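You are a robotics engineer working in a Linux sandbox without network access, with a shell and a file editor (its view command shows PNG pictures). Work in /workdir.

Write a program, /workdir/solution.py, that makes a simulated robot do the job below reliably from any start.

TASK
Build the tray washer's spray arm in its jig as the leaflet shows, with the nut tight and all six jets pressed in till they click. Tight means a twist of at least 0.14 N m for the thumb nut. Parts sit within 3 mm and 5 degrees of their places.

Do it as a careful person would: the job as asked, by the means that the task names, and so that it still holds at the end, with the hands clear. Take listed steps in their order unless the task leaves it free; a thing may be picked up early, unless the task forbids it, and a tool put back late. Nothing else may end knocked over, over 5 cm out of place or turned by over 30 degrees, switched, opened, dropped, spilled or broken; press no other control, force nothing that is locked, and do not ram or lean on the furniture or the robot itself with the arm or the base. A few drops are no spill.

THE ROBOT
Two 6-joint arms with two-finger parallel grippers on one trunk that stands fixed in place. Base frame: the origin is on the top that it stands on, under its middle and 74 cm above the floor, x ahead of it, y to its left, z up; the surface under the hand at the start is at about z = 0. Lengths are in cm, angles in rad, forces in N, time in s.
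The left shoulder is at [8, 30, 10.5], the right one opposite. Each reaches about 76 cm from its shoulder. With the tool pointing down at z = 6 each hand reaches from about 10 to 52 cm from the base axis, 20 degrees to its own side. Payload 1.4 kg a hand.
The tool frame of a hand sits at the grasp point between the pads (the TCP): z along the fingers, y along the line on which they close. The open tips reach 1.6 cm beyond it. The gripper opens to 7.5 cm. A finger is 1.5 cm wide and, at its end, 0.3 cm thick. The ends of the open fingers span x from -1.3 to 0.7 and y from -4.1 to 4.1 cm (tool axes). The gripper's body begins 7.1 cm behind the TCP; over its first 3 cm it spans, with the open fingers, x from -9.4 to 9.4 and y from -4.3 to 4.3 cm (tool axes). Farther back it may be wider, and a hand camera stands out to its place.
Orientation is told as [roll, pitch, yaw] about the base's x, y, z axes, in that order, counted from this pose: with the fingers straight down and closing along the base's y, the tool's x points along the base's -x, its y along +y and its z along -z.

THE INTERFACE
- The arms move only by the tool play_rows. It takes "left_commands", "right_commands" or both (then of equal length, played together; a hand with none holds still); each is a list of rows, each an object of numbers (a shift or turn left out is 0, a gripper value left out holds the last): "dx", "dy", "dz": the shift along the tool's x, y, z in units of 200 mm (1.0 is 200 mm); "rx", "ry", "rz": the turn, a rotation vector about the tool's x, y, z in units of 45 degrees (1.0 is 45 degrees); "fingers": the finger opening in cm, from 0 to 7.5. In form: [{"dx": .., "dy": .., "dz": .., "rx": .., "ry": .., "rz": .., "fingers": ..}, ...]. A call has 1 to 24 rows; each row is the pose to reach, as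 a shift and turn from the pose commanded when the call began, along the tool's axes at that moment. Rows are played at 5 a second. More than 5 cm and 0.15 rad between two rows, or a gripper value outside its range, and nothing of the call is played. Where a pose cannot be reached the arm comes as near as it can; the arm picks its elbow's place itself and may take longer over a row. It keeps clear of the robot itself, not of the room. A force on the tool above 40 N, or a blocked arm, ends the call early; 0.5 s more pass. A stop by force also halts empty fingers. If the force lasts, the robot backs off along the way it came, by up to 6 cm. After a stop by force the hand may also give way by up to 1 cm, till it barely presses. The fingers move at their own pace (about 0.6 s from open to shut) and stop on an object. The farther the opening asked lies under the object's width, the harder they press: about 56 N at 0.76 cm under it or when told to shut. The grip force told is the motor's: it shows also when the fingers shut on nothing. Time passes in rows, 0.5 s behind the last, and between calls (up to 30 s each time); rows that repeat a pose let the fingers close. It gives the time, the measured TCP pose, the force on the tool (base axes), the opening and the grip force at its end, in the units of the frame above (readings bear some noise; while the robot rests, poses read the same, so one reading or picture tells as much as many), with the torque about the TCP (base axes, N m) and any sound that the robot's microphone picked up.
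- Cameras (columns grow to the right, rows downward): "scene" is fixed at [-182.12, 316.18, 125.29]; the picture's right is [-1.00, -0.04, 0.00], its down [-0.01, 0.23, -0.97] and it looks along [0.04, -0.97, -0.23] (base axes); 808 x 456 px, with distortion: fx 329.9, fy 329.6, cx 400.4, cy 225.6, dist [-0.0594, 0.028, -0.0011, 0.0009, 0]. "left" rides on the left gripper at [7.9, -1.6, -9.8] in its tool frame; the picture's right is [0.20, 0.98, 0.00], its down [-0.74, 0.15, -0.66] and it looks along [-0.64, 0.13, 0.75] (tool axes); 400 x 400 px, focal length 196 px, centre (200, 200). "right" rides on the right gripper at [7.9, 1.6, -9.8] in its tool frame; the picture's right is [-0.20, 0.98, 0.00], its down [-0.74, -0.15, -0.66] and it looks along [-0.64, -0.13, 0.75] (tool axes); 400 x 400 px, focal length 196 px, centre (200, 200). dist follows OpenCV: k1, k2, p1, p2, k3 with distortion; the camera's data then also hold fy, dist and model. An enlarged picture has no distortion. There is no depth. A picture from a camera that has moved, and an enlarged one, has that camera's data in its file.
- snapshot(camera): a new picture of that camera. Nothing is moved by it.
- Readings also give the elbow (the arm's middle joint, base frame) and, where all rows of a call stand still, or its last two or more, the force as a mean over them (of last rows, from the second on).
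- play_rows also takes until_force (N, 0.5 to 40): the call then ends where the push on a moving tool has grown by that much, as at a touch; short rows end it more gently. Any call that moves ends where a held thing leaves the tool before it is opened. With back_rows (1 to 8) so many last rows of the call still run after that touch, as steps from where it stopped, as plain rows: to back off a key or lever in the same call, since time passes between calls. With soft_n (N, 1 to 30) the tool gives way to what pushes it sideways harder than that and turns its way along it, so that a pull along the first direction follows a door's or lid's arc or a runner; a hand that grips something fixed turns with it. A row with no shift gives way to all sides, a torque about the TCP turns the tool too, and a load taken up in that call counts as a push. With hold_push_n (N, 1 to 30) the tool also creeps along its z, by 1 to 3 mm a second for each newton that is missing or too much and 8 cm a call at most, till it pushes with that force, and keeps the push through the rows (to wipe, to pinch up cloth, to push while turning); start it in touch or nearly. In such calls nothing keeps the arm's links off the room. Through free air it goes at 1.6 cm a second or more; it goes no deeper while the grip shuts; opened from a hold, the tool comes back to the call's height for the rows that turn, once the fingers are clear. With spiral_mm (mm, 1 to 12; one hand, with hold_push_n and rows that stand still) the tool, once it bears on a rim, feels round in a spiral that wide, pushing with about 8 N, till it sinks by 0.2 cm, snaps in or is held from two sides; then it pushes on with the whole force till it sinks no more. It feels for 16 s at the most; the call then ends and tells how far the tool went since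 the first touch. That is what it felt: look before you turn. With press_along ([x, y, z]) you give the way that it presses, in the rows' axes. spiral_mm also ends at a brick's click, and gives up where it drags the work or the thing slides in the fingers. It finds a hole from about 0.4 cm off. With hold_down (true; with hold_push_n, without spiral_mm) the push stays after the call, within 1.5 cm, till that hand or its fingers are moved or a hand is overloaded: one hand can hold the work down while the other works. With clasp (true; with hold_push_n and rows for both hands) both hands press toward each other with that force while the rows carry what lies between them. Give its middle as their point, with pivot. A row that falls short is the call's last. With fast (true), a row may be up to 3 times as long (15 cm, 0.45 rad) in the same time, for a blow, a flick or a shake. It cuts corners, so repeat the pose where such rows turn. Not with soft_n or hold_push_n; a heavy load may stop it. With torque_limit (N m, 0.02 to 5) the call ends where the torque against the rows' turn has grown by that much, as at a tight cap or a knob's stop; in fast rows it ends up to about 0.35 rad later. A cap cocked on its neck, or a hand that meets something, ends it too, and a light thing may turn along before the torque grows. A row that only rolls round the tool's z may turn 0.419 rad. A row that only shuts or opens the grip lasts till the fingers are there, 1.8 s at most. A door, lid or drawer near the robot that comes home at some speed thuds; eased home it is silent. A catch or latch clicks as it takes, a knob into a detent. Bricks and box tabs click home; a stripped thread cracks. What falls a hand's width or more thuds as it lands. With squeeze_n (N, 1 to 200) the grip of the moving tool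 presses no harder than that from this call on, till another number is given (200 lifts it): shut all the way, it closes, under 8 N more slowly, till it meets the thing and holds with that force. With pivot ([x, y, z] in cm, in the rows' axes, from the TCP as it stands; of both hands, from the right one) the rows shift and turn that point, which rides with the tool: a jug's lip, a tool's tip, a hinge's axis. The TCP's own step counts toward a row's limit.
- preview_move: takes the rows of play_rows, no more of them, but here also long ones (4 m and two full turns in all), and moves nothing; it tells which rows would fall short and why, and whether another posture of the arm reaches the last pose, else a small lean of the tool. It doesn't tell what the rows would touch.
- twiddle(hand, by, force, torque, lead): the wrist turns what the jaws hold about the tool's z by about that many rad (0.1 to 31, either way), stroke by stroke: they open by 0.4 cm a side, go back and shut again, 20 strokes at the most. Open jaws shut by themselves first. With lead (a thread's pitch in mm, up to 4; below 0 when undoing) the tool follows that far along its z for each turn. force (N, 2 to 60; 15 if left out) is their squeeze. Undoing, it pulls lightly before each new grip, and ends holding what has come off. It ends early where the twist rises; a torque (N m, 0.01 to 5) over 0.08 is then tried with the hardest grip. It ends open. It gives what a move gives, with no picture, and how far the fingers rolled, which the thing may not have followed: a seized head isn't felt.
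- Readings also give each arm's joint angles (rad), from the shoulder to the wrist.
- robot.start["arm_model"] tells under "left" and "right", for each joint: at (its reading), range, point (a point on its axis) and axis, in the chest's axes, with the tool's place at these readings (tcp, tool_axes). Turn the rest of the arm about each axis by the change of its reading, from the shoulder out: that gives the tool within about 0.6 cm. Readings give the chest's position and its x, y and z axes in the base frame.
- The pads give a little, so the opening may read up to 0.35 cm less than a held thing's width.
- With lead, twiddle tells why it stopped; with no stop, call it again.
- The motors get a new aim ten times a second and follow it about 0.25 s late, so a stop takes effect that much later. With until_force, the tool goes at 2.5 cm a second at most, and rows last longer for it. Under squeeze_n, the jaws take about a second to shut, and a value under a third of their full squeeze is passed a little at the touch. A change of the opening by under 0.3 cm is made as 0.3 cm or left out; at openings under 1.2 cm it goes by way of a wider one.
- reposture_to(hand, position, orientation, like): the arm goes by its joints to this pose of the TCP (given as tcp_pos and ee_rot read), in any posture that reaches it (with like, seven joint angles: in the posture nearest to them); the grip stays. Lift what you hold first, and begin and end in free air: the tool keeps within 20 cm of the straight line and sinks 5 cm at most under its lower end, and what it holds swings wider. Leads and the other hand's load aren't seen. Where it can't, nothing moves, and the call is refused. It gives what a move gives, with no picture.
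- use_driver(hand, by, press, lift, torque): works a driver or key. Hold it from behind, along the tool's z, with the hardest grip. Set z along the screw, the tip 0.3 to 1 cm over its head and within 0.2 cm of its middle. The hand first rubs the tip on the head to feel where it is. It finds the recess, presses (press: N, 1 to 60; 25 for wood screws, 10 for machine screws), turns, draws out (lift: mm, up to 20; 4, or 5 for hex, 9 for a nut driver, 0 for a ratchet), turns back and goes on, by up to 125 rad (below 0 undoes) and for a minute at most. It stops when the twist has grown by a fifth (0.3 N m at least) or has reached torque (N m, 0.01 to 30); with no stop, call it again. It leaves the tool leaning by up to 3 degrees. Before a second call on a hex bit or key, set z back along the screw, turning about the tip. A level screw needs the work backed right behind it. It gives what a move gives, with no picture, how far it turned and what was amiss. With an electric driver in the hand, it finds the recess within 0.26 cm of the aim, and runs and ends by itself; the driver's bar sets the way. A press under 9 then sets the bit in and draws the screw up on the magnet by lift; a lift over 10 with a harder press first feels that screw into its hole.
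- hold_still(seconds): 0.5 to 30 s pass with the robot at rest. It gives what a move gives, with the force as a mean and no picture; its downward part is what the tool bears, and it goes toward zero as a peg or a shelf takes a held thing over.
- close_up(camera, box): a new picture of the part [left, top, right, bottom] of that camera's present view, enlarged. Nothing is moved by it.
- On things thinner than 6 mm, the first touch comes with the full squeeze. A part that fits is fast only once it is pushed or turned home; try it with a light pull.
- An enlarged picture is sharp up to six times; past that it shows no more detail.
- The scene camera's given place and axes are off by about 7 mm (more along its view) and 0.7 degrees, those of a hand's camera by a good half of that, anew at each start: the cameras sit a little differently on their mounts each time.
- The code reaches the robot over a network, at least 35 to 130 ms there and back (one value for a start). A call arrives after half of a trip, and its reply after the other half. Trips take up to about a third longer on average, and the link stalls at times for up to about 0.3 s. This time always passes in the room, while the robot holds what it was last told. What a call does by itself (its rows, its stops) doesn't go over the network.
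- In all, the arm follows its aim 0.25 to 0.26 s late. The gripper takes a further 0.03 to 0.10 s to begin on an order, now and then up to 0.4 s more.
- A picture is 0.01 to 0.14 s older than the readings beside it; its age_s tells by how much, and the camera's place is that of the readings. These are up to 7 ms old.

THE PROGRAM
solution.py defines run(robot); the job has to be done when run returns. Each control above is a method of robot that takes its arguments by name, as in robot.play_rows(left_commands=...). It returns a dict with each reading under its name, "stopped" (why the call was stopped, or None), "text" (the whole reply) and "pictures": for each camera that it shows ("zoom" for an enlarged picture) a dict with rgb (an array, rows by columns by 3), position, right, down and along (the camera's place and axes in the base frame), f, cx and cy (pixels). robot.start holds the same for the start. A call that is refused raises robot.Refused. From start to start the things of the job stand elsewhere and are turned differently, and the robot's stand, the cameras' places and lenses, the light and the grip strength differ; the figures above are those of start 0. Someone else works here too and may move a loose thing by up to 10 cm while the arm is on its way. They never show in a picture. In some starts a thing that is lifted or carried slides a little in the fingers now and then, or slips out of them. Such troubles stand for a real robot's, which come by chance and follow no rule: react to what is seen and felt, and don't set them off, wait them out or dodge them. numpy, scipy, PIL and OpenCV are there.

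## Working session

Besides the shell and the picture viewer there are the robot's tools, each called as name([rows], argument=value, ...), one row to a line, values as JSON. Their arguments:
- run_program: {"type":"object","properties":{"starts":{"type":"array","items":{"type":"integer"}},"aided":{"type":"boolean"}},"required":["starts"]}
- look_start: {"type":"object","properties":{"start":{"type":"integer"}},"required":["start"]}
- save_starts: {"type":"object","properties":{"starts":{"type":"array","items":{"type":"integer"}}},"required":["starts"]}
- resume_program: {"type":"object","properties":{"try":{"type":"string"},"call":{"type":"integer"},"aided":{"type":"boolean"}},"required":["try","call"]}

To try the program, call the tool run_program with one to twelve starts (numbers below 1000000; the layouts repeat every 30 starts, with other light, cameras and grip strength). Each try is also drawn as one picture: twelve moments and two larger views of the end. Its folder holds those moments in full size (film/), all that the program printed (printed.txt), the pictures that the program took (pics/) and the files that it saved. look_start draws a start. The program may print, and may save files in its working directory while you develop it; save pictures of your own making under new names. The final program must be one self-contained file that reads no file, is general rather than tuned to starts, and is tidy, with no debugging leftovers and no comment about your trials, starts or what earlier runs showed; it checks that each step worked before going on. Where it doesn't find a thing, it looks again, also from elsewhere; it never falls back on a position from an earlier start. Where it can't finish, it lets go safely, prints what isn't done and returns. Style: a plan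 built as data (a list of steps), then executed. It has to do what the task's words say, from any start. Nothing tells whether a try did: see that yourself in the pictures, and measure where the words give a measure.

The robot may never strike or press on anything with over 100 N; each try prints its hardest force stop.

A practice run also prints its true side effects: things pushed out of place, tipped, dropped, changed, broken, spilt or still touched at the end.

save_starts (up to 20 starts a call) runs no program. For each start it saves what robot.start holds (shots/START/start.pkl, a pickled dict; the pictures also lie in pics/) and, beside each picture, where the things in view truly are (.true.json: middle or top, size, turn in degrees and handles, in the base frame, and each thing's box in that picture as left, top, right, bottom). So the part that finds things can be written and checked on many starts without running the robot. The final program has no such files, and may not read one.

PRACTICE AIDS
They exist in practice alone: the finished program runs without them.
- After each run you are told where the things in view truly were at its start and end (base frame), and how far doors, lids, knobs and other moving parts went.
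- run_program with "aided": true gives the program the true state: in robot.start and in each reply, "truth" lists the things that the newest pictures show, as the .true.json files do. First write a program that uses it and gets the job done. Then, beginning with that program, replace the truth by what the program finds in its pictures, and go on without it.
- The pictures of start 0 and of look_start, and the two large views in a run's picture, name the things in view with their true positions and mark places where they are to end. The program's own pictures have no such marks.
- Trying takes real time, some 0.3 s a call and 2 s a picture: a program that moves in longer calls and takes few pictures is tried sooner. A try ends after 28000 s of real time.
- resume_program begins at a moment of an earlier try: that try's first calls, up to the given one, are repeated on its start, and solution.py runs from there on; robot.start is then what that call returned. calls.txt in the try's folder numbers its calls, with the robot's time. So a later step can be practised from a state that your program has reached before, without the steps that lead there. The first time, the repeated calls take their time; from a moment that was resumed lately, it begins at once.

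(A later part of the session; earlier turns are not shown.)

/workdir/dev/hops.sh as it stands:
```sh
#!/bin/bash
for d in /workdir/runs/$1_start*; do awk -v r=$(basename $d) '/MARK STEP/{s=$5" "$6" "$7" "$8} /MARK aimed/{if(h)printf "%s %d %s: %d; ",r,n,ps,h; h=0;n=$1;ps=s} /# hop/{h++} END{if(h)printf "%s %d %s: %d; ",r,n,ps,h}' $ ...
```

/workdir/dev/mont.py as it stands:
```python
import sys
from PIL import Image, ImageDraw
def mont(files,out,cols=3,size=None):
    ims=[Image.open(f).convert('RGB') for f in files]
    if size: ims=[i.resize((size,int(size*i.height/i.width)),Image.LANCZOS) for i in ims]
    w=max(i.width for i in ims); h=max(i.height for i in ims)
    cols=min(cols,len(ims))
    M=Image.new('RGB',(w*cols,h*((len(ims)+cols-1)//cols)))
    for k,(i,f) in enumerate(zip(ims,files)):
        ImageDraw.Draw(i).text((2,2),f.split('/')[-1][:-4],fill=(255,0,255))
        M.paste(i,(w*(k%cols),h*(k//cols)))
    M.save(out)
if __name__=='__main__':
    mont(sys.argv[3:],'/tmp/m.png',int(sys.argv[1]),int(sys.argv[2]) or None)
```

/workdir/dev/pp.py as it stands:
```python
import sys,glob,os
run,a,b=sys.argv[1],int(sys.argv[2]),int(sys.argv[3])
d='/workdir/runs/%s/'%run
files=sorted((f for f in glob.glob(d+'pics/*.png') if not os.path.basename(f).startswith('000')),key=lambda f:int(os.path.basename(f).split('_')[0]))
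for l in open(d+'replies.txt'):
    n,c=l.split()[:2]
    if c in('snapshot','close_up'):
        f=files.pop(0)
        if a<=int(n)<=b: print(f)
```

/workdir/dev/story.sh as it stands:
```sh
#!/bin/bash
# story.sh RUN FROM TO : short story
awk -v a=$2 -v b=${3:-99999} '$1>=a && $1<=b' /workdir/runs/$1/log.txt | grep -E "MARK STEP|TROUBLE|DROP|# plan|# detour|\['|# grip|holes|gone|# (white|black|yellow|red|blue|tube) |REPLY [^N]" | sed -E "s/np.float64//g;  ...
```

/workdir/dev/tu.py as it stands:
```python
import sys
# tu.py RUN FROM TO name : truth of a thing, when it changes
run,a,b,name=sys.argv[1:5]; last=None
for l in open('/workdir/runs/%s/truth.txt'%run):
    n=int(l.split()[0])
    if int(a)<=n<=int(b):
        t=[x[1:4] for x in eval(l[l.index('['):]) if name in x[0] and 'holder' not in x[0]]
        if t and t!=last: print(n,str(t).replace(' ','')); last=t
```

run_program(starts=[54,55,56,100,63,50,51,52,53,57,58,59], aided=true)

```text
start 54: the program ran to its end; ended at 1311 s after 986 calls; force stops 0; side effects: none; picture: runs/041_start54/film.png
truly, at the start (base frame, cm): brass axle middle [35.7, -13.4, 3.4], turned 150.0 degrees; spray tube middle [10.6, -13.9, 1.3], turned 160.0 degrees; end stopper middle [35.7, -35.0, 1.0], turned 128.0 degrees; red jet middle [34.2, 16.7, 1.1], turned -174.0 degrees; red jet middle [36.9, 23.7, 1.1], turned -115.0 degrees; jet holder middle [22.5, 35.0, 1.2], turned -90.0 degrees; leaflet middle [53.5, -4.0, 13.3], turned -93.0 degrees
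truly, at the end (base frame, cm): brass axle middle [27.5, 4.0, 4.6], turned -180.0 degrees; bearing ring middle [27.5, 4.0, 3.2], turned 150.0 degrees; spray tube middle [27.5, 4.1, 5.1], turned -90.0 degrees; end stopper middle [27.5, -13.1, 5.1], turned -90.0 degrees; thumb nut middle [27.5, 4.0, 7.3], turned 135.0 degrees; blue jet middle [27.5, 9.6, 6.9], turned -166.0 degrees; blue jet middle [27.5, -1.4, 6.9], turned 157.0 degrees; blue jet middle [27.5, -6.4, 6.9], turned -137.0 degrees; blue jet middle [27.6, 14.6, 6.9], turned 172.0 degrees; red jet middle [27.5, -12.1, 6.4], turned -70.0 degrees; red jet middle [27.6, 20.3, 6.5], turned -173.0 degrees; jet holder middle [22.5, 35.0, 1.2], turned -90.0 degrees
The spray arm is built.

start 55: the program ran to its end; ended at 1516 s after 1191 calls; force stops 0; side effects: none; picture: runs/041_start55/film.png
truly, at the start (base frame, cm): brass axle middle [39.0, -41.1, 3.4], turned -92.0 degrees; bearing ring middle [34.1, -33.7, 0.6], turned -46.0 degrees; spray tube middle [23.1, -14.8, 1.3], turned -95.0 degrees; blue jet middle [43.5, 12.1, 1.0], turned 20.0 degrees; red jet middle [42.6, 23.3, 1.1], turned -111.0 degrees; jet holder middle [27.5, 20.0, 1.2], turned -90.0 degrees; leaflet middle [59.1, -15.4, 13.3], turned -96.0 degrees
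truly, at the end (base frame, cm): spray tube middle [32.5, -11.1, 5.1], turned -90.0 degrees; end stopper middle [32.4, -28.3, 5.1], turned -90.0 degrees; red jet middle [32.4, -27.3, 6.4], turned -120.0 degrees; jet holder middle [27.5, 20.0, 1.2], turned -90.0 degrees
The spray arm is built.

start 56: the program ran to its end; ended at 1399 s after 1029 calls; force stops 0; side effects: none; picture: runs/041_start56/film.png
truly, at the start (base frame, cm): brass axle middle [48.0, -28.1, 3.4], turned -37.0 degrees; bearing ring middle [41.0, -16.4, 0.6], turned -19.0 degrees; spray tube middle [21.6, -6.8, 1.3], turned -92.0 degrees; end stopper middle [40.3, 20.0, 1.0], turned 169.0 degrees; end stopper middle [37.3, -23.0, 1.0], turned 14.0 degrees; thumb nut middle [39.9, -37.2, 0.8], turned 151.0 degrees; blue jet middle [39.6, 12.6, 1.0], turned -62.0 degrees; jet holder middle [27.5, 30.0, 1.2], turned -90.0 degrees; leaflet middle [57.3, 0.9, 13.3], turned -90.0 degrees
truly, at the end (base frame, cm): spray tube middle [32.5, -1.1, 5.1], turned -90.0 degrees; end stopper middle [32.5, 16.2, 5.1], turned 90.0 degrees; end stopper middle [32.5, -18.3, 5.1], turned -90.0 degrees; red jet middle [32.5, 15.2, 6.4], turned -166.0 degrees; red jet middle [32.5, -17.3, 6.5], turned 148.0 degrees; jet holder middle [27.5, 30.0, 1.2], turned -90.0 degrees
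The spray arm is built.

start 100: the program ran to its end; ended at 1261 s after 964 calls; force stops 0; side effects: none; picture: runs/041_start100/film.png
truly, at the start (base frame, cm): brass axle middle [41.0, -43.3, 3.4], turned 73.0 degrees; spray tube middle [18.2, -11.6, 1.3], turned -90.0 degrees; thumb nut middle [36.8, -21.4, 0.8], turned -9.0 degrees; blue jet middle [36.7, 20.3, 1.0], turned 135.0 degrees; jet holder middle [22.5, 20.0, 1.2], turned -90.0 degrees; leaflet middle [53.2, -10.6, 13.3], turned -87.0 degrees
truly, at the end (base frame, cm): brass axle middle [27.5, -11.0, 4.6], turned 90.0 degrees; bearing ring middle [27.6, -11.1, 3.2], turned 7.0 degrees; spray tube middle [27.5, -11.0, 5.1], turned -90.0 degrees; end stopper middle [27.6, 6.2, 5.1], turned 90.0 degrees; end stopper middle [27.4, -28.2, 5.1], turned -90.0 degrees; thumb nut middle [27.5, -11.0, 7.3], turned -72.0 degrees; blue jet middle [27.6, -0.5, 6.9], turned 83.0 degrees; blue jet middle [27.5, -5.5, 6.9], turned -173.0 degrees; red jet middle [27.4, -27.2, 6.5], turned -95.0 degrees; red jet middle [27.6, 5.2, 6.4], turned 58.0 degrees; jet holder middle [22.5, 20.0, 1.2], turned -90.0 degrees
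The spray arm is built.

start 63: the program ran to its end; ended at 1488 s after 1162 calls; force stops 0; side effects: none; picture: runs/041_start63/film.png
truly, at the start (base frame, cm): spray tube middle [20.4, 23.7, 1.3], turned -149.0 degrees; end stopper middle [72.1, 27.6, 1.0], turned 78.0 degrees; blue jet middle [40.4, 42.7, 1.0], turned 30.0 degrees; blue jet middle [61.5, 33.4, 1.0], turned -97.0 degrees; blue jet middle [43.5, 20.6, 2.2], turned -99.0 degrees; blue jet middle [66.7, 23.4, 1.0], turned -4.0 degrees; red jet middle [42.9, 36.9, 1.1], turned 63.0 degrees; red jet middle [44.0, 6.8, 1.1], turned -154.0 degrees; jet holder middle [54.8, 37.1, 1.2], turned -135.0 degrees; leaflet middle [60.1, -7.4, 13.3], turned -135.0 degrees
truly, at the end (base frame, cm): brass axle middle [36.4, 11.6, 4.6], turned -135.0 degrees; bearing ring middle [36.4, 11.7, 3.2], turned -11.0 degrees; spray tube middle [36.4, 11.7, 5.1], turned 45.0 degrees; end stopper middle [24.3, -0.6, 5.1], turned -135.0 degrees; thumb nut middle [36.4, 11.6, 7.3], turned -45.0 degrees; blue jet middle [40.3, 15.6, 6.9], turned 133.0 degrees; blue jet middle [43.8, 19.1, 6.9], turned 91.0 degrees; blue jet middle [32.6, 7.8, 6.9], turned -67.0 degrees; red jet middle [47.8, 23.2, 6.4], turned 105.0 degrees; red jet middle [25.0, 0.2, 6.4], turned 169.0 degrees; jet holder middle [54.8, 37.1, 1.2], turned -135.0 degrees
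The spray arm is built.

start 50: the program ran to its end; ended at 1458 s after 1082 calls; force stops 0; side effects: none; picture: runs/041_start50/film.png
truly, at the start (base frame, cm): bearing ring middle [44.2, -15.4, 0.6], turned 0.0 degrees; spray tube middle [18.2, 26.4, 1.3], turned 95.0 degrees; end stopper middle [51.6, 47.4, 1.0], turned -123.0 degrees; blue jet middle [38.9, 47.2, 1.0], turned 166.0 degrees; red jet middle [38.9, 26.9, 1.1], turned 127.0 degrees; leaflet middle [58.0, 16.1, 13.3], turned -86.0 degrees; jet holder middle [27.5, 50.0, 1.2], turned -90.0 degrees
truly, at the end (base frame, cm): brass axle middle [32.5, 18.9, 4.6], turned 90.0 degrees; bearing ring middle [32.5, 19.0, 3.2], turned 98.0 degrees; spray tube middle [32.5, 18.9, 5.1], turned -90.0 degrees; end stopper middle [32.6, 36.1, 5.1], turned 90.0 degrees; thumb nut middle [32.5, 18.9, 7.3], turned -2.0 degrees; blue jet middle [32.5, 29.4, 6.9], turned 155.0 degrees; blue jet middle [32.5, 13.4, 6.9], turned -157.0 degrees; blue jet middle [32.5, 24.4, 6.9], turned -143.0 degrees; red jet middle [32.6, 35.1, 6.4], turned 121.0 degrees; jet holder middle [27.5, 50.0, 1.2], turned -90.0 degrees
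The spray arm is built.

start 51: the program ran to its end; ended at 1321 s after 1040 calls; force stops 0; side effects: none; picture: runs/041_start51/film.png
truly, at the start (base frame, cm): bearing ring middle [42.2, -32.7, 0.6], turned -94.0 degrees; spray tube middle [21.4, -24.4, 1.3], turned -84.0 degrees; blue jet middle [34.6, -27.3, 2.2], turned -77.0 degrees; red jet middle [51.9, 16.8, 1.1], turned -98.0 degrees; leaflet middle [59.4, -18.1, 13.3], turned -82.0 degrees; jet holder middle [27.5, 10.0, 1.2], turned -90.0 degrees
truly, at the end (base frame, cm): spray tube middle [32.5, -20.9, 5.1], turned 90.0 degrees; end stopper middle [32.6, -38.1, 5.1], turned -90.0 degrees; red jet middle [32.6, -37.1, 6.5], turned -141.0 degrees; jet holder middle [27.5, 10.0, 1.2], turned -90.0 degrees
The spray arm is built.

start 52: the program ran to its end; ended at 1347 s after 1045 calls; force stops 0; side effects: none; picture: runs/041_start52/film.png
truly, at the start (base frame, cm): bearing ring middle [38.3, -10.6, 0.6], turned 83.0 degrees; spray tube middle [16.1, 1.9, 1.3], turned -91.0 degrees; end stopper middle [35.2, 15.8, 1.0], turned -141.0 degrees; red jet middle [39.7, 25.8, 1.1], turned 49.0 degrees; red jet middle [38.3, 32.0, 1.1], turned -111.0 degrees; jet holder middle [22.5, 35.0, 1.2], turned -90.0 degrees; leaflet middle [55.4, 8.7, 13.3], turned -89.0 degrees
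truly, at the end (base frame, cm): spray tube middle [27.5, 4.1, 5.1], turned -90.0 degrees; end stopper middle [27.4, 21.3, 5.1], turned 90.0 degrees; end stopper middle [27.6, -13.1, 5.1], turned -90.0 degrees; red jet middle [27.4, 20.3, 6.4], turned -142.0 degrees; red jet middle [27.6, -12.1, 6.4], turned 149.0 degrees; jet holder middle [22.5, 35.0, 1.2], turned -90.0 degrees
The spray arm is built.

start 53: the program ran to its end; ended at 1285 s after 937 calls; force stops 0; side effects: none; picture: runs/041_start53/film.png
truly, at the start (base frame, cm): bearing ring middle [54.1, -53.9, 0.6], turned -145.0 degrees; spray tube middle [17.2, -19.6, 1.3], turned -85.0 degrees; end stopper middle [29.6, 27.0, 1.0], turned 88.0 degrees; end stopper middle [41.5, -49.4, 1.0], turned 68.0 degrees; thumb nut middle [44.0, -31.0, 0.8], turned 132.0 degrees; blue jet middle [44.7, -14.9, 1.0], turned -107.0 degrees; blue jet middle [32.9, -14.7, 2.2], turned 177.0 degrees; blue jet middle [45.9, -10.9, 1.0], turned 3.0 degrees; leaflet middle [58.8, -18.8, 13.3], turned -91.0 degrees; jet holder middle [27.5, 10.0, 1.2], turned -90.0 degrees
truly, at the end (base frame, cm): spray tube middle [32.5, -21.0, 5.1], turned 90.0 degrees; end stopper middle [32.4, -3.8, 5.1], turned 90.0 degrees; end stopper middle [32.6, -38.2, 5.1], turned -90.0 degrees; thumb nut middle [32.5, -21.0, 7.3], turned -28.0 degrees; blue jet middle [32.5, -26.5, 6.9], turned 143.0 degrees; blue jet middle [32.5, -15.5, 6.9], turned 137.0 degrees; blue jet middle [32.4, -10.5, 6.9], turned 87.0 degrees; red jet middle [32.6, -37.2, 6.5], turned 104.0 degrees; red jet middle [32.4, -4.8, 6.5], turned 63.0 degrees; jet holder middle [27.5, 10.0, 1.2], turned -90.0 degrees
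The spray arm is built.

start 57: the program ran to its end; ended at 1352 s after 1011 calls; force stops 0; side effects: none; picture: runs/041_start57/film.png
truly, at the start (base frame, cm): brass axle middle [7.5, 9.3, 3.4], turned 146.0 degrees; bearing ring middle [24.8, -24.3, 0.6], turned -10.0 degrees; spray tube middle [22.0, 9.0, 1.3], turned -90.0 degrees; end stopper middle [40.1, 45.2, 1.0], turned -163.0 degrees; end stopper middle [43.4, -3.1, 1.0], turned -112.0 degrees; thumb nut middle [15.7, -27.6, 0.8], turned 13.0 degrees; blue jet middle [41.8, 39.7, 1.0], turned 117.0 degrees; blue jet middle [17.3, 2.6, 1.0], turned -54.0 degrees; blue jet middle [26.0, 16.7, 1.0], turned -120.0 degrees; blue jet middle [27.7, 24.3, 0.9], turned 109.0 degrees; red jet middle [21.2, 54.6, 1.1], turned 79.0 degrees; red jet middle [39.8, 29.0, 1.1], turned -140.0 degrees; jet holder middle [27.5, 40.0, 1.2], turned -90.0 degrees; leaflet middle [59.2, 14.3, 13.3], turned -83.0 degrees
truly, at the end (base frame, cm): brass axle middle [32.5, 9.0, 4.6], turned -180.0 degrees; bearing ring middle [32.5, 9.0, 3.2], turned 82.0 degrees; spray tube middle [32.5, 9.0, 5.1], turned -90.0 degrees; end stopper middle [32.5, 26.3, 5.1], turned 90.0 degrees; end stopper middle [32.6, -8.2, 5.1], turned -90.0 degrees; thumb nut middle [32.5, 9.0, 7.3], turned -125.0 degrees; blue jet middle [32.5, 14.5, 6.9], turned -143.0 degrees; blue jet middle [32.5, 3.5, 6.9], turned 158.0 degrees; blue jet middle [32.6, -1.4, 6.9], turned 151.0 degrees; blue jet middle [32.5, 19.5, 6.9], turned -120.0 degrees; red jet middle [32.6, -7.2, 6.4], turned 166.0 degrees; red jet middle [32.5, 25.2, 6.5], turned 130.0 degrees; jet holder middle [27.5, 40.0, 1.2], turned -90.0 degrees
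The spray arm is built.

start 58: the program ran to its end; ended at 1371 s after 1009 calls; force stops 0; side effects: none; picture: runs/041_start58/film.png
truly, at the start (base frame, cm): bearing ring middle [40.3, -34.4, 0.6], turned -50.0 degrees; spray tube middle [38.8, -11.8, 1.3], turned 86.0 degrees; end stopper middle [44.5, 30.2, 1.0], turned -66.0 degrees; blue jet middle [30.4, 33.3, 1.0], turned -121.0 degrees; red jet middle [37.6, 30.4, 1.1], turned -84.0 degrees; jet holder middle [27.5, 20.0, 1.2], turned -90.0 degrees; leaflet middle [54.1, -8.6, 13.3], turned -94.0 degrees
truly, at the end (base frame, cm): spray tube middle [32.5, -10.9, 5.1], turned 90.0 degrees; end stopper middle [32.5, -28.1, 5.1], turned -90.0 degrees; red jet middle [32.5, -27.1, 6.5], turned -108.0 degrees; jet holder middle [27.5, 20.0, 1.2], turned -90.0 degrees
The spray arm is built.

start 59: the program ran to its end; ended at 1356 s after 1046 calls; force stops 0; side effects: none; picture: runs/041_start59/film.png
truly, at the start (base frame, cm): brass axle middle [36.8, -40.5, 3.4], turned -108.0 degrees; spray tube middle [24.5, -19.3, 1.3], turned -96.0 degrees; end stopper middle [52.3, 6.6, 1.0], turned -151.0 degrees; leaflet middle [58.6, -20.3, 13.3], turned -103.0 degrees; jet holder middle [27.5, 10.0, 1.2], turned -90.0 degrees
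truly, at the end (base frame, cm): spray tube middle [32.5, -21.0, 5.1], turned 90.0 degrees; end stopper middle [32.5, -3.8, 5.1], turned 90.0 degrees; end stopper middle [32.5, -38.2, 5.1], turned -90.0 degrees; red jet middle [32.5, -37.2, 6.4], turned -120.0 degrees; red jet middle [32.5, -4.8, 6.4], turned 133.0 degrees; jet holder middle [27.5, 10.0, 1.2], turned -90.0 degrees
The spray arm is built.
```

```bash
cd /workdir; cat dev/tr.sh; bash dev/tr.sh 041 2>&1 | cut -c1-200 | head -60; bash dev/hops.sh 041 | cut -c1-200
```

```text
#!/bin/bash
# tr.sh RUNPREFIX : troubles of all runs
for d in $(ls -d /workdir/runs/$1_start* | sort -t t -k3 -n); do echo "== $(basename $d) hops $(grep -c '# hop' $d/log.txt) picks $(grep -c '# grip' $d/log.txt)"; grep -E "TROUBLE|REPLY [^N]|thud" $d/log.txt | sed -E "s/ # TROUBLE//; s/Trouble\(//; s/\)$//" | awk '{n=$1; $1=""; if($0==p){c++}else{if(p!="")print f p (c>1?" x"c:""); p=$0; f=n; c=1}} END{if(p!="")print f p (c>1?" x"c:"")}' | grep -v -i "torque" | cut -c1-130 | head -${2:-12}; done
== 041_start50 hops 3 picks 18
== 041_start51 hops 0 picks 18
== 041_start52 hops 0 picks 19
99 set the axle into the jig's pocket 'the axle is not where it seemed to be'
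== 041_start53 hops 0 picks 14
583 press a blue jet in 'the blue jet is not where it seemed to be'
862 REPLY stopped in row 3 (left hand): the held thing left the tool; the commanded pose is now the measured one []
867 press a red jet in 'the red jet is not where it seemed to be'
== 041_start54 hops 0 picks 16
739 press a blue jet in Refused('row 1 steps farther than a row can; nothing moved'
== 041_start55 hops 0 picks 19
271 put the thumb nut on 'the nut is not where it seemed to be' x3
== 041_start56 hops 0 picks 17
155 put the bearing ring over the axle 'the ring is not where it seemed to be'
== 041_start57 hops 3 picks 16
== 041_start58 hops 0 picks 17
== 041_start59 hops 2 picks 18
== 041_start63 hops 0 picks 19
258 put the thumb nut on 'the nut is not where it seemed to be' x2
535 REPLY stopped in row 2 (right hand): the arm was blocked; the commanded pose is now the measured one []
== 041_start100 hops 0 picks 17
254 put the thumb nut on 'the nut is not where it seemed to be'
041_start50 237 put the bearing ring: 3; 041_start57 172 put the bearing ring: 3; 041_start59 211 put the bearing ring: 2; 
```

```bash
cd /workdir && awk '$1>=728 && $1<=745' runs/041_start54/log.txt | grep -v "  fit" | cut -c1-170; awk '$1>=735 && $1<=741' runs/041_start54/replies.txt | grep -oE "^[0-9]+ [a-z_]+ \{[^}]*\}|(left|right) hand out of reach[^|]*" ; echo; awk '$1>=522 && $1<=542' runs/041_start63/log.txt | grep -v "  fit" | cut -c1-150; echo; W=130 bash dev/story.sh 041_start55 255 420
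```

```text
734 # at grasp [-0.   -0.05  0.02  0.    0.   -0.  ]
735 # grip blue jet 2.17 2.29 [-0.01  0.12 -0.08 -0.   -0.01 -0.  ]
736 # route 11.00 30 3 [1.12 1.93]
739 # TROUBLE press a blue jet in Refused('row 1 steps farther than a row can; nothing moved')
739 # detour 3.24 ('left', array([13.2, -1.6]), np.float64(0.5688971787005027), 2.29)
739 # route 6.80 1 3 [5.   1.93]
743 #  touch left 3.25 lag 0.19 [ 0.05 -0.12  0.01  0.01  0.    0.  ] [-0.5 -0.9 -0.1]
744 #  touch left 2.99 lag 0.24 [-0.06  0.06 -0.01 -0.    0.   -0.  ] [0.  0.  0.6]
745 #  touch left 2.68 lag 0.22 [-0.05  0.08 -0.01  0.    0.   -0.  ] [ 0.  -0.7  1.4]
735 play_rows {'left_commands': 3}
736 play_rows {'left_commands': 4}
737 play_rows {'left_commands': 22}
738 play_rows {'left_commands': 22}
left hand out of reach, approached as far as the arm can: row 9 (row 9: the arm can't take that pose from this posture; short by 1.7 cm and 0.105 rad) 
740 play_rows {'left_commands': 22}
741 play_rows {'left_commands': 15}

522 #  touch left 2.83 lag 1.96 [-0.   -0.01 -0.01 -0.    0.01 -0.  ] [-5.4 -5.7  4.6]
523 #  push 8 left 2.74 [-0.04  0.02 -0.08 -0.    0.   -0.  ] [-5.  -5.2  0.3] 
524 #  push 10 left 2.65 [-0.05 -0.03 -0.09  0.    0.   -0.  ] [-7.5 -9.7  1.1] 
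525 #  push 12 left 2.62 [-0.06  0.01 -0.11 -0.   -0.   -0.  ] [-8.6 -9.5  0.4] 
526 #  push 14 left 2.50 [-0.1   0.   -0.17  0.   -0.01  0.  ] [ -9.5 -11.6   0.1] 
527 #  push 16 left 1.84 [-0.2   0.04 -0.36  0.   -0.03  0.  ] [-11.1 -12.8   0.1] 
528 #  push 16 left 1.15 [-0.2   0.03 -0.36 -0.   -0.03  0.  ] [-10.5 -12.7   1. ] 
529 #  push 16 left 0.66 [-0.17  0.04 -0.31  0.   -0.03  0.01] [-11.1 -13.9   0.7] 
530 #  push 16 left 0.25 [-0.19  0.05 -0.34  0.   -0.02  0.01] [-11.8 -13.8   1.3] 
531 #  push 16 left -0.10 [-0.17  0.04 -0.31  0.   -0.02  0.01] [-14.3 -16.2  -2. ] 
532 #  push 16 left -0.33 [-0.17  0.04 -0.3   0.   -0.01  0.01] [-12.9 -15.1   1.6] 
533 #  push 18 left -0.39 [-0.12  0.04 -0.21  0.   -0.    0.01] [-14.4 -16.    1.1] 
534 #  push 20 left -0.48 [-0.21  0.04 -0.38  0.01 -0.    0.01] [-13.6 -13.3   3.7] 
535 REPLY stopped in row 2 (right hand): the arm was blocked; the commanded pose is now the measured one []
535 #  push 22 left 0.35 [-0.09 -0.05 -0.16  0.    0.04  0.  ] [-0.3 -1.1 -0.5] 
535 # eased 0.35 [-0.3 -1.1 -0.5]
536 #  push 5 left -0.04 [-0.01 -0.06 -0.02  0.   -0.01  0.01] [-3.6 -3.5  2.4] 
537 #  push 5 left -0.06 [-0.   -0.05 -0.01  0.   -0.01  0.01] [-7.  -6.3  1.9] 
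538 #  push 7 left -0.13 [-0.02 -0.06 -0.03  0.   -0.    0.01] [-6.5 -7.7  2.3] 
539 #  push 9 left -0.17 [-0.03 -0.07 -0.05  0.   -0.01  0.01] [-8.8 -7.7  1.4] 
540 #  push 11 left -0.22 [-0.04 -0.05 -0.08  0.   -0.01  0.01] [ -9.5 -11.9   1.5] 
541 # eased 0.11 [-3.  -4.9 -1. ]

266 ['nut0 0.73 0', 'nut2 0.46 0', 'nut1 0.41 195', 'nut1 0.39 150']
266 black [16.8 -19.6 1. ] 0.78 nut 0.73
271 ['nut1 0.00 210']
271 T 'the nut is not where it seemed to be')
276 ['nut1 0.00 59']
276 black [14.4 -11.6 1. ] 0.25 nut 0.00
276 ['nut1 0.00 210']
276 black [12. 0. 1.] 0.18 nut 0.00
299 ['nut2 0.50 0', 'nut0 0.45 0', 'nut1 0.42 14', 'nut1 0.39 210']
299 black [14. -10.4 1. ] 0.78 nut 0.50
304 ['nut1 0.28 165', 'nut2 0.23 0', 'nut1 0.19 330', 'nut1 0.16 210']
307 ['nut1 0.40 0', 'nut1 0.37 180', 'nut1 0.33 224', 'nut0 0.32 0']
307 T 'the nut is not where it seemed to be')
310 ['nut1 0.41 270', 'nut1 0.39 90', 'nut1 0.34 315']
310 black [14. -10.8 1. ] 0.64 nut 0.41
314 ['nut0 0.48 0', 'nut2 0.43 0', 'nut1 0.28 29', 'nut1 0.21 210']
317 ['nut1 0.00 29']
317 T 'the nut is not where it seemed to be')
319 ['nut1 0.00 195']
319 black [14. -10.8 1. ] 0.38 nut 0.00
319 ['nut1 0.00 195']
319 black [14.4 -9.6 1. ] 0.22 nut 0.00
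343 ['nut2 0.51 0', 'nut0 0.49 0', 'nut1 0.48 195', 'nut1 0.41 330']
343 black [14. -10.8 1. ] 0.79 nut 0.51
346 ['nut0 0.57 0', 'nut2 0.43 0', 'nut1 0.25 119', 'nut1 0.19 300']
349 ['nut0 0.50 0', 'nut1 0.37 270', 'nut2 0.33 0', 'nut1 0.20 90']
349 plan nut 0 [13.8 -10.99 0.8 ] home 0.08 direct 0.08
360 grip nut 2.86 3.04 [-0.06 0. -0.05 -0. -0. 0. ]
386 MARK STEP 6 tighten the thumb nut
```

```bash
cd /workdir && python dev/mont.py 4 380 $(python dev/pp.py 041_start55 302 307) $(python dev/pp.py 041_start55 312 317) $(python dev/pp.py 041_start55 344 349); python dev/tu.py 041_start55 200 360 "thumb nut" | head -5
```

```text
200 [[[16.5,-19.2,0.8],5.0,0]]
276 [[[13.7,-10.6,0.8],2.0,0]]
```

View /tmp/m.png

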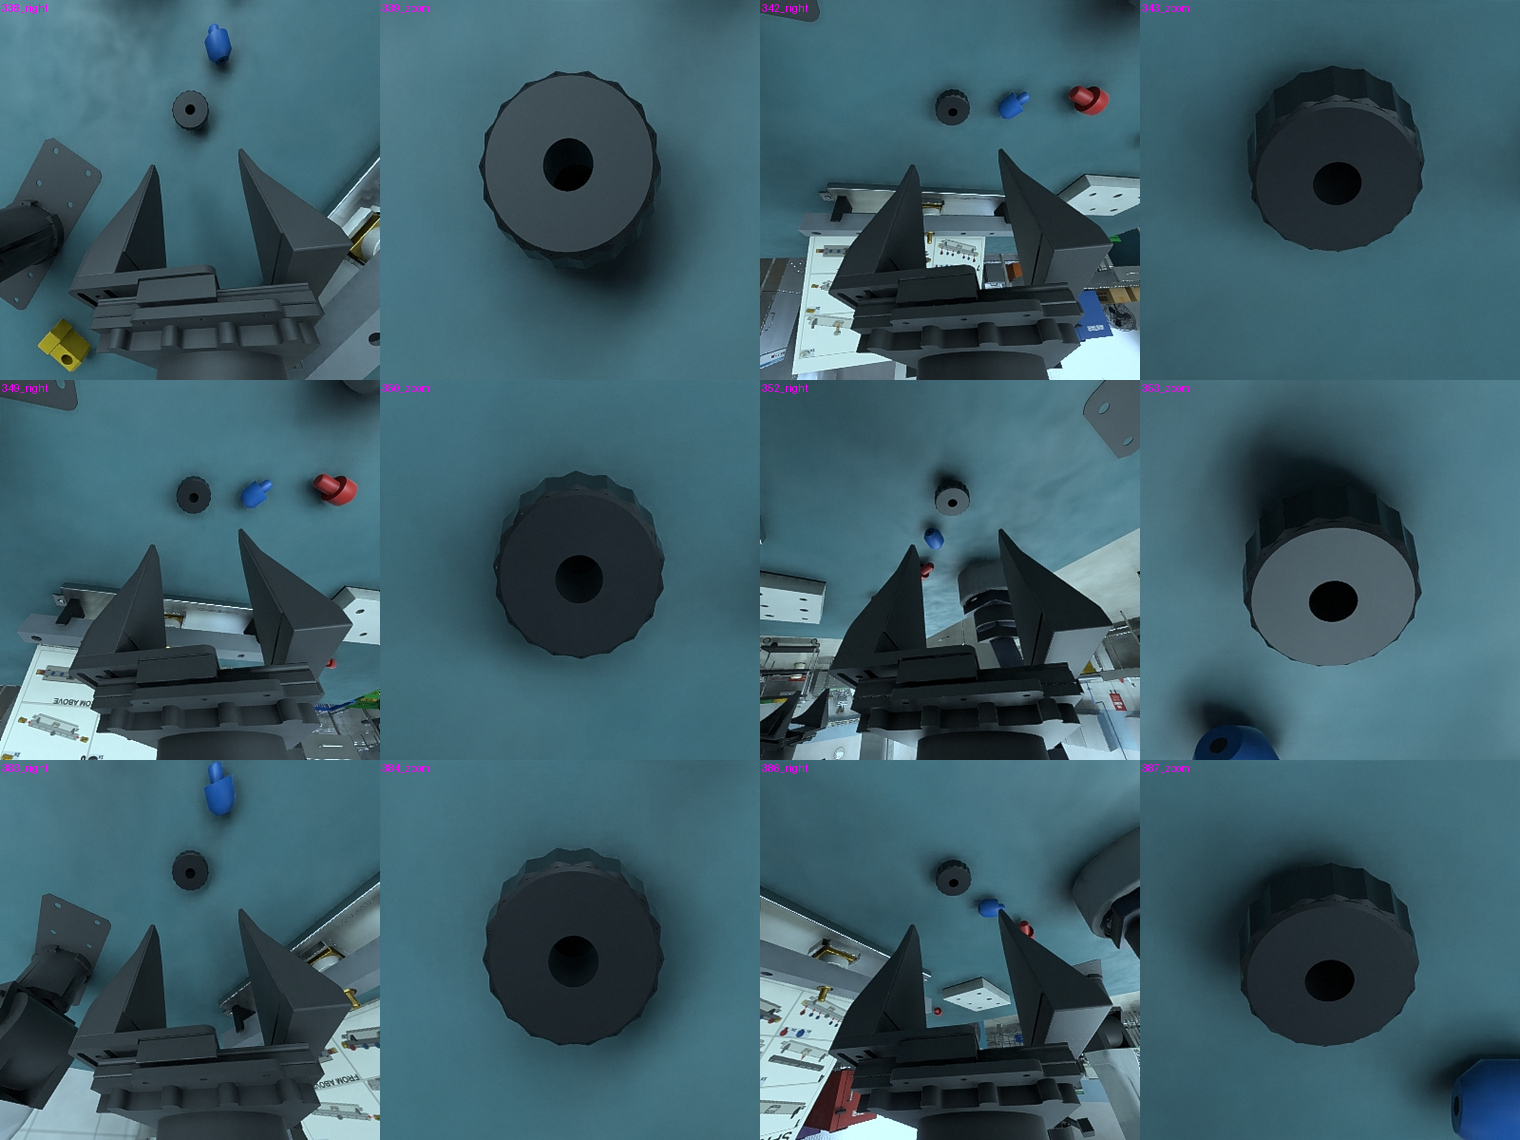

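```bash
cd /workdir && cat src/d_pictures.py
```

```text
# ------------------------------------------------------------------------------------------------
# Pictures, and fitting shapes to their edges
# ------------------------------------------------------------------------------------------------

def belongs(tones, colour):
    """How far tones (log brightness, log red to green, log blue to green) are of a colour."""
    red, blue = tones[..., 1], tones[..., 2]
    if colour == "red":
        return ramp(red, 0.3, 0.6) * ramp(blue + 0.5 * red, -0.1, 0.2)
    if colour == "blue":
        return ramp(blue, 0.18, 0.36)
    if colour == "yellow":
        return ramp(-blue - 0.5 * abs(red), 0.15, 0.4)
    return ramp(red, -0.24, -0.12)


def sample(image, pixels):
    pixels = pixels.astype(np.float32)
    flat = pixels.reshape(len(pixels), -1, 2)
    found = cv2.remap(image, flat, None, cv2.INTER_LINEAR, borderMode=cv2.BORDER_REPLICATE)
    return found.reshape(pixels.shape[:-1] + image.shape[2:])


class Picture:
    """A picture of a hand's camera, with the arm's state at that moment."""

    def __init__(self, arm, data):
        self.arm, self.joints, self.gap, self.play = arm, arm.joints, arm.gap, arm.play
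        self.rgb, self.f = np.ascontiguousarray(data["rgb"]), data["f"]
        self.centre, self.size = np.array([data["cx"], data["cy"]]) - 0.5, len(self.rgb)
        self.levels, self.enlarged = {}, self.f > 0.6 * self.size

    @property
    def camera(self):
        return self.arm.pose_at(self.joints, self.play) @ self.arm.mount.value

    def tones(self, level):
        if level not in self.levels:
            logs = np.log(cv2.GaussianBlur(self.rgb.astype(np.float32), (0, 0), 0.65 * level) + 8)
            red, green, blue = cv2.split(logs)
            tones = cv2.merge([(red + green + blue) / 3, red - green, blue - green])
            self.levels[level] = tones - self.arm.cast
        return self.levels[level]

    def table_tones(self):
        tones = self.tones(2)[:self.size // 2].reshape(-1, 3)
        table = (tones[:, 1] < -0.15) & (abs(tones[:, 2]) < 0.2)
        return np.median(tones[table] if table.any() else tones, axis=0)

    def shows(self, colour):
        """For each pixel, how far it is of a colour."""
        share = belongs(self.tones(1), colour)
        if colour in ("white", "black"):
            brighter = self.tones(1)[..., 0] - self.table_tones()[0]
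            share = share * ramp(brighter if colour == "white" else -brighter, 0.2, 0.45)
            for other in HUES:
                share = share * (1 - belongs(self.tones(1), other))
        return share

    def project(self, points):
        """Pixels of points in the camera's frame."""
        return points[..., :2] / np.maximum(points[..., 2:], 0.5) * self.f + self.centre

    def rays(self, pixels):
        return np.c_[(pixels - self.centre) / self.f, np.ones(len(pixels))]

    def ground(self, pixel, height):
        """The point at this height that a pixel shows."""
        camera = self.camera
        ray = camera[:3, :3] @ self.rays(pixel[None])[0]
        return camera[:3, 3] + ray * (height - camera[2, 3]) / min(ray[2], -0.05)

    def inside(self, pixels, margin=0):
        return (pixels.min(-1) >= margin) & (pixels.max(-1) <= self.size - 1 - margin)

    def gripper(self):
        """The gripper's shapes with their poses in the camera's frame."""
        T = inv(self.arm.mount.value)
        return [(gripper_shape(self.gap), T), (PALM, T)]

    def cover(self, shapes, grow=0):
        """The pixels that these (shape, pose in the camera's frame) cover."""
        mask = np.zeros((self.size, self.size), np.uint8)
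        for shape, T in shapes:
            for solid in shape.solids:
                corners = carry(T, solid)
                if corners[:, 2].max() > 1:
                    hull = cv2.convexHull(np.round(self.project(corners)).astype(np.int32))
                    cv2.fillConvexPoly(mask, hull, 1)
        return cv2.dilate(mask, np.ones((2 * grow + 1,) * 2)) > 0

    def best_overlap(self, signs, shape, T, reach):
        """The greatest sum of signs under a shape's outline, and the shift that gives it."""
        cover, reach = self.cover([(shape, T)]).astype(np.uint8), int(reach) + 1
        x, y, width, height = cv2.boundingRect(cover)
        if width == 0:
            return 0.0, np.zeros(2)
        window = np.pad(signs, reach)[y:y + height + 2 * reach, x:x + width + 2 * reach]
        sums = cv2.matchTemplate(window, cover[y:y + height, x:x + width].astype(np.float32),
                                 cv2.TM_CCORR)
        _, best, _, step = cv2.minMaxLoc(sums)
        return best, np.array(step, float) - reach

    def room(self):
        """The pixels that show the room and not the gripper."""
        mask = ~self.cover(self.gripper(), 5)
        mask[max(0, int(self.centre[1] + 0.53 * self.f)):] = False
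        return mask


class Edges:
    """The edges of a shape that should show in a picture, at one pose in the camera's frame."""

    def __init__(self, picture, shape, colour, T, blockers):
        self.picture, self.colour = picture, colour
        index, outline = shape.seen_from(inv(T)[:3, 3])
        points = carry(T, shape.points[index])
        keep = picture.inside(picture.project(points), 3) & (points[:, 2] > 2)
        for other, place in blockers:
            back = inv(place)
            keep[keep] = ~other.hides(carry(back, points[keep]), back[:3, 3], 0.06)
        self.index, self.outline, self.points = index[keep], outline[keep], points[keep]
        self.place(shape, T)

    def place(self, shape, T):
        picture, index, R = self.picture, self.index, T[:3, :3]
        points = self.points = carry(T, shape.points[index])
        self.pixels, self.scale = picture.project(points), picture.f / points[:, 2]
        slope = np.concatenate([np.tile(np.eye(2), (len(index), 1, 1)),
                                -points[:, :2, None] / points[:, 2:, None]], axis=2)
        slope = self.scale[:, None, None] * slope @ R
        along = (slope @ shape.tangents[index, :, None])[..., 0]
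        normals = unit(along[:, ::-1] * [-1, 1])
        out = np.sum(normals * (slope @ shape.outward[index, :, None])[..., 0], axis=1)
        self.normals = normals * np.where(out < 0, -1, 1)[:, None]
        self.lengths = shape.lengths[index] * norm(along, axis=1)
        self.motion = np.concatenate([slope, np.cross(shape.points[index, None], slope)], axis=2)
        self.slopes = (self.normals[:, None] @ self.motion)[:, 0]
        self.weights = np.minimum(self.lengths / 8, 1) * np.where(self.outline, 1, 0.6)

    def fitness(self, level, pixels, inner, outer, some=slice(None)):
        """How well the tones on both sides of some pixels suit the shape's colour."""
        fitness = belongs(inner, self.colour)
        if self.colour in HUES:
            inward = (-0.2 * self.scale[:, None] * self.normals)[some, None]
            deeper = belongs(sample(self.picture.tones(level), pixels + inward), self.colour)
            fitness = np.maximum(fitness, deeper) * (1 - 0.85 * belongs(outer, self.colour))
        return np.where(self.outline[some, None], 0.15 + 0.85 * fitness, 0.7)

    def sweep(self, doubt):
        """Tries poses along the three main ways of the doubt; gives the best step, its level of
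        detail, and steps along the other ways that matter."""
        root = np.linalg.cholesky(doubt + 1e-10 * np.eye(6))
        moves = self.slopes @ root
        spread, ways = np.linalg.eigh(moves.T * self.weights @ moves / self.weights.sum())
        spread, ways = np.sqrt(abs(spread[::-1])), ways[:, ::-1]
        for level in (1, 2, 4, 8):
            counts = np.round(2.5 * spread[:3] / level)
            if np.prod(2 * counts + 1) < 2500 and spread[3] < 2 * level:
                break
        counts = np.minimum(counts, (20, 15, 3))
        grid = np.array(list(itertools.product(*[np.arange(-n, n + 1) for n in counts])))
        grid = grid * np.maximum(level / spread[:3], 2.5 / (counts + 1))
        steps = grid @ (root @ ways[:, :3]).T
        some = slice(None, None, 1 + len(self.index) // 130)
        pixels = self.pixels[some, None] + steps @ self.motion[some].transpose(0, 2, 1)
        across = 1.3 * level * self.normals[some, None]
        inner, outer = (sample(self.picture.tones(level), pixels + s * across) for s in (-1, 1))
        strength = np.tanh(norm(inner - outer, axis=-1) / 0.3)
        strength *= self.fitness(level, pixels, inner, outer, some)
        weights = self.weights[some] / self.weights[some].sum()
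        scores = weights @ strength - 0.008 * np.sum(grid ** 2, axis=1)
        return steps[scores.argmax()], level, 1.6 * (root @ ways).T[2:][spread[2:] > 0.8]

    def search(self, level, reach=4):
        """For each point, the way along its normal to the likeliest edge, and a weight."""
        steps = np.arange(-reach - 2, reach + 3)
        line = self.pixels[:, None] + level * steps[:, None] * self.normals[:, None]
        aside = 1.5 * level * self.normals[:, None, ::-1] * [-1, 1]
        tones = sum(sample(self.picture.tones(level), line + s * aside) for s in (-1, 0, 1)) / 3
        change = norm(tones[:, 2:] - tones[:, :-2], axis=-1)
        before, here, after = change[:, :-2], change[:, 1:-1], change[:, 2:]
        strength = np.tanh(here / 0.2) * (here >= before) * (here > after) * (here > 0.035)
        strength *= self.fitness(level, line[:, 2:-2], tones[:, :-4], tones[:, 4:])
        best = (strength * np.exp(-1.2 * (steps[2:-2] / reach) ** 2)).argmax(1)
        before, here, after, strength = (a[np.arange(len(best)), best]
                                         for a in (before, here, after, strength))
        between_pixels = 0.5 * (before - after) / np.minimum(before - 2 * here + after, -1e-6)
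        return level * (best - reach + np.clip(between_pixels, -0.5, 0.5)), strength


class Fit:
    """A shape fitted to a picture, starting from a pose in the camera's frame and its covariance.

    quality is the share of the expected edges that was found, evidence their length in pixels."""

    def __init__(self, picture, shape, colour, prior, doubt, blockers, start=np.zeros(6)):
        self.pose, self.quality, self.evidence, self.strain = prior @ nudge(start), 0.0, 0.0, 0.0
        edges = Edges(picture, shape, colour, self.pose, blockers)
        self.expected = edges.lengths.sum()
        if self.expected < 30:
            return
        step, first, self.untried = edges.sweep(doubt)
        self.pose = self.pose @ nudge(step)
        stiffness = inv(doubt + 1e-10 * np.eye(6))
        for level in [k for k in (8, 4, 2) if k <= max(first, 2)] + [1, 1]:
            edges = Edges(picture, shape, colour, self.pose, blockers)
            if edges.lengths.sum() < 30:
                return
            for reach in (4, 3):
                ways, strength = edges.search(level, reach)
                J, step, astray = edges.slopes, np.zeros(6), six(inv(prior) @ self.pose)
                for width in (4, 2, 1.2):
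                    misses = ways - J @ step
                    weights = strength * edges.weights / (0.5 * level) ** 2
                    weights = weights / (1 + (misses / (width * level)) ** 2) ** 2
                    self.information = J.T * weights @ J
                    step = np.linalg.solve(self.information + stiffness,
                                           J.T @ (weights * ways) - stiffness @ astray)
                self.pose = self.pose @ nudge(step)
                edges.place(shape, self.pose)
        misses = ways - J @ step
        self.pull = J.T @ (weights * misses)
        found = ramp(strength, 0.1, 0.4) / (1 + (misses / (0.8 + 0.02 * edges.scale)) ** 4)
        self.quality = found @ edges.weights / edges.weights.sum()
        self.evidence = found @ edges.lengths
        self.strain = (astray + step) @ stiffness @ (astray + step)
        self.size = norm(edges.points.std(0))
        self.sight = inv(self.pose) @ np.r_[edges.points.mean(0), 1], inv(self.pose)[:3, 3]

    @classmethod
    def best(cls, *problem):
        """The best of the fits that start from the prior and from poses round it."""
        fits = [cls(*problem)]
        if fits[0].quality:
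            fits += [cls(*problem, sign * step) for step in fits[0].untried for sign in (-1, 1)]
        return max(fits, key=lambda fit: fit.quality - 0.001 * fit.strain)

    def residuals(self):
        """A function of the true pose that is zero if the fit is right, with the model's errors
        allowed for."""
        middle, eye = self.sight[0][:3], self.sight[1]
        ray = (middle - eye) * 0.02 / (1.5 + self.size)
        floor = np.diag([0.015 ** 2] * 3 + [(0.001 + 0.01 / self.size) ** 2] * 3)
        floor[:3, :3] += np.outer(ray, ray)
        lever = np.eye(6)
        lever[:3, 3:] = np.cross(np.eye(3), middle)
        soften = inv(np.eye(6) + self.information @ lever @ floor @ lever.T)
        values, vectors = np.linalg.eigh(soften @ self.information)
        values = np.sqrt(np.maximum(values, 1e-6))
        aim, back = vectors.T @ soften @ self.pull / values, inv(self.pose)
        return lambda T: values * (vectors.T @ six(back @ T)) - aim
```

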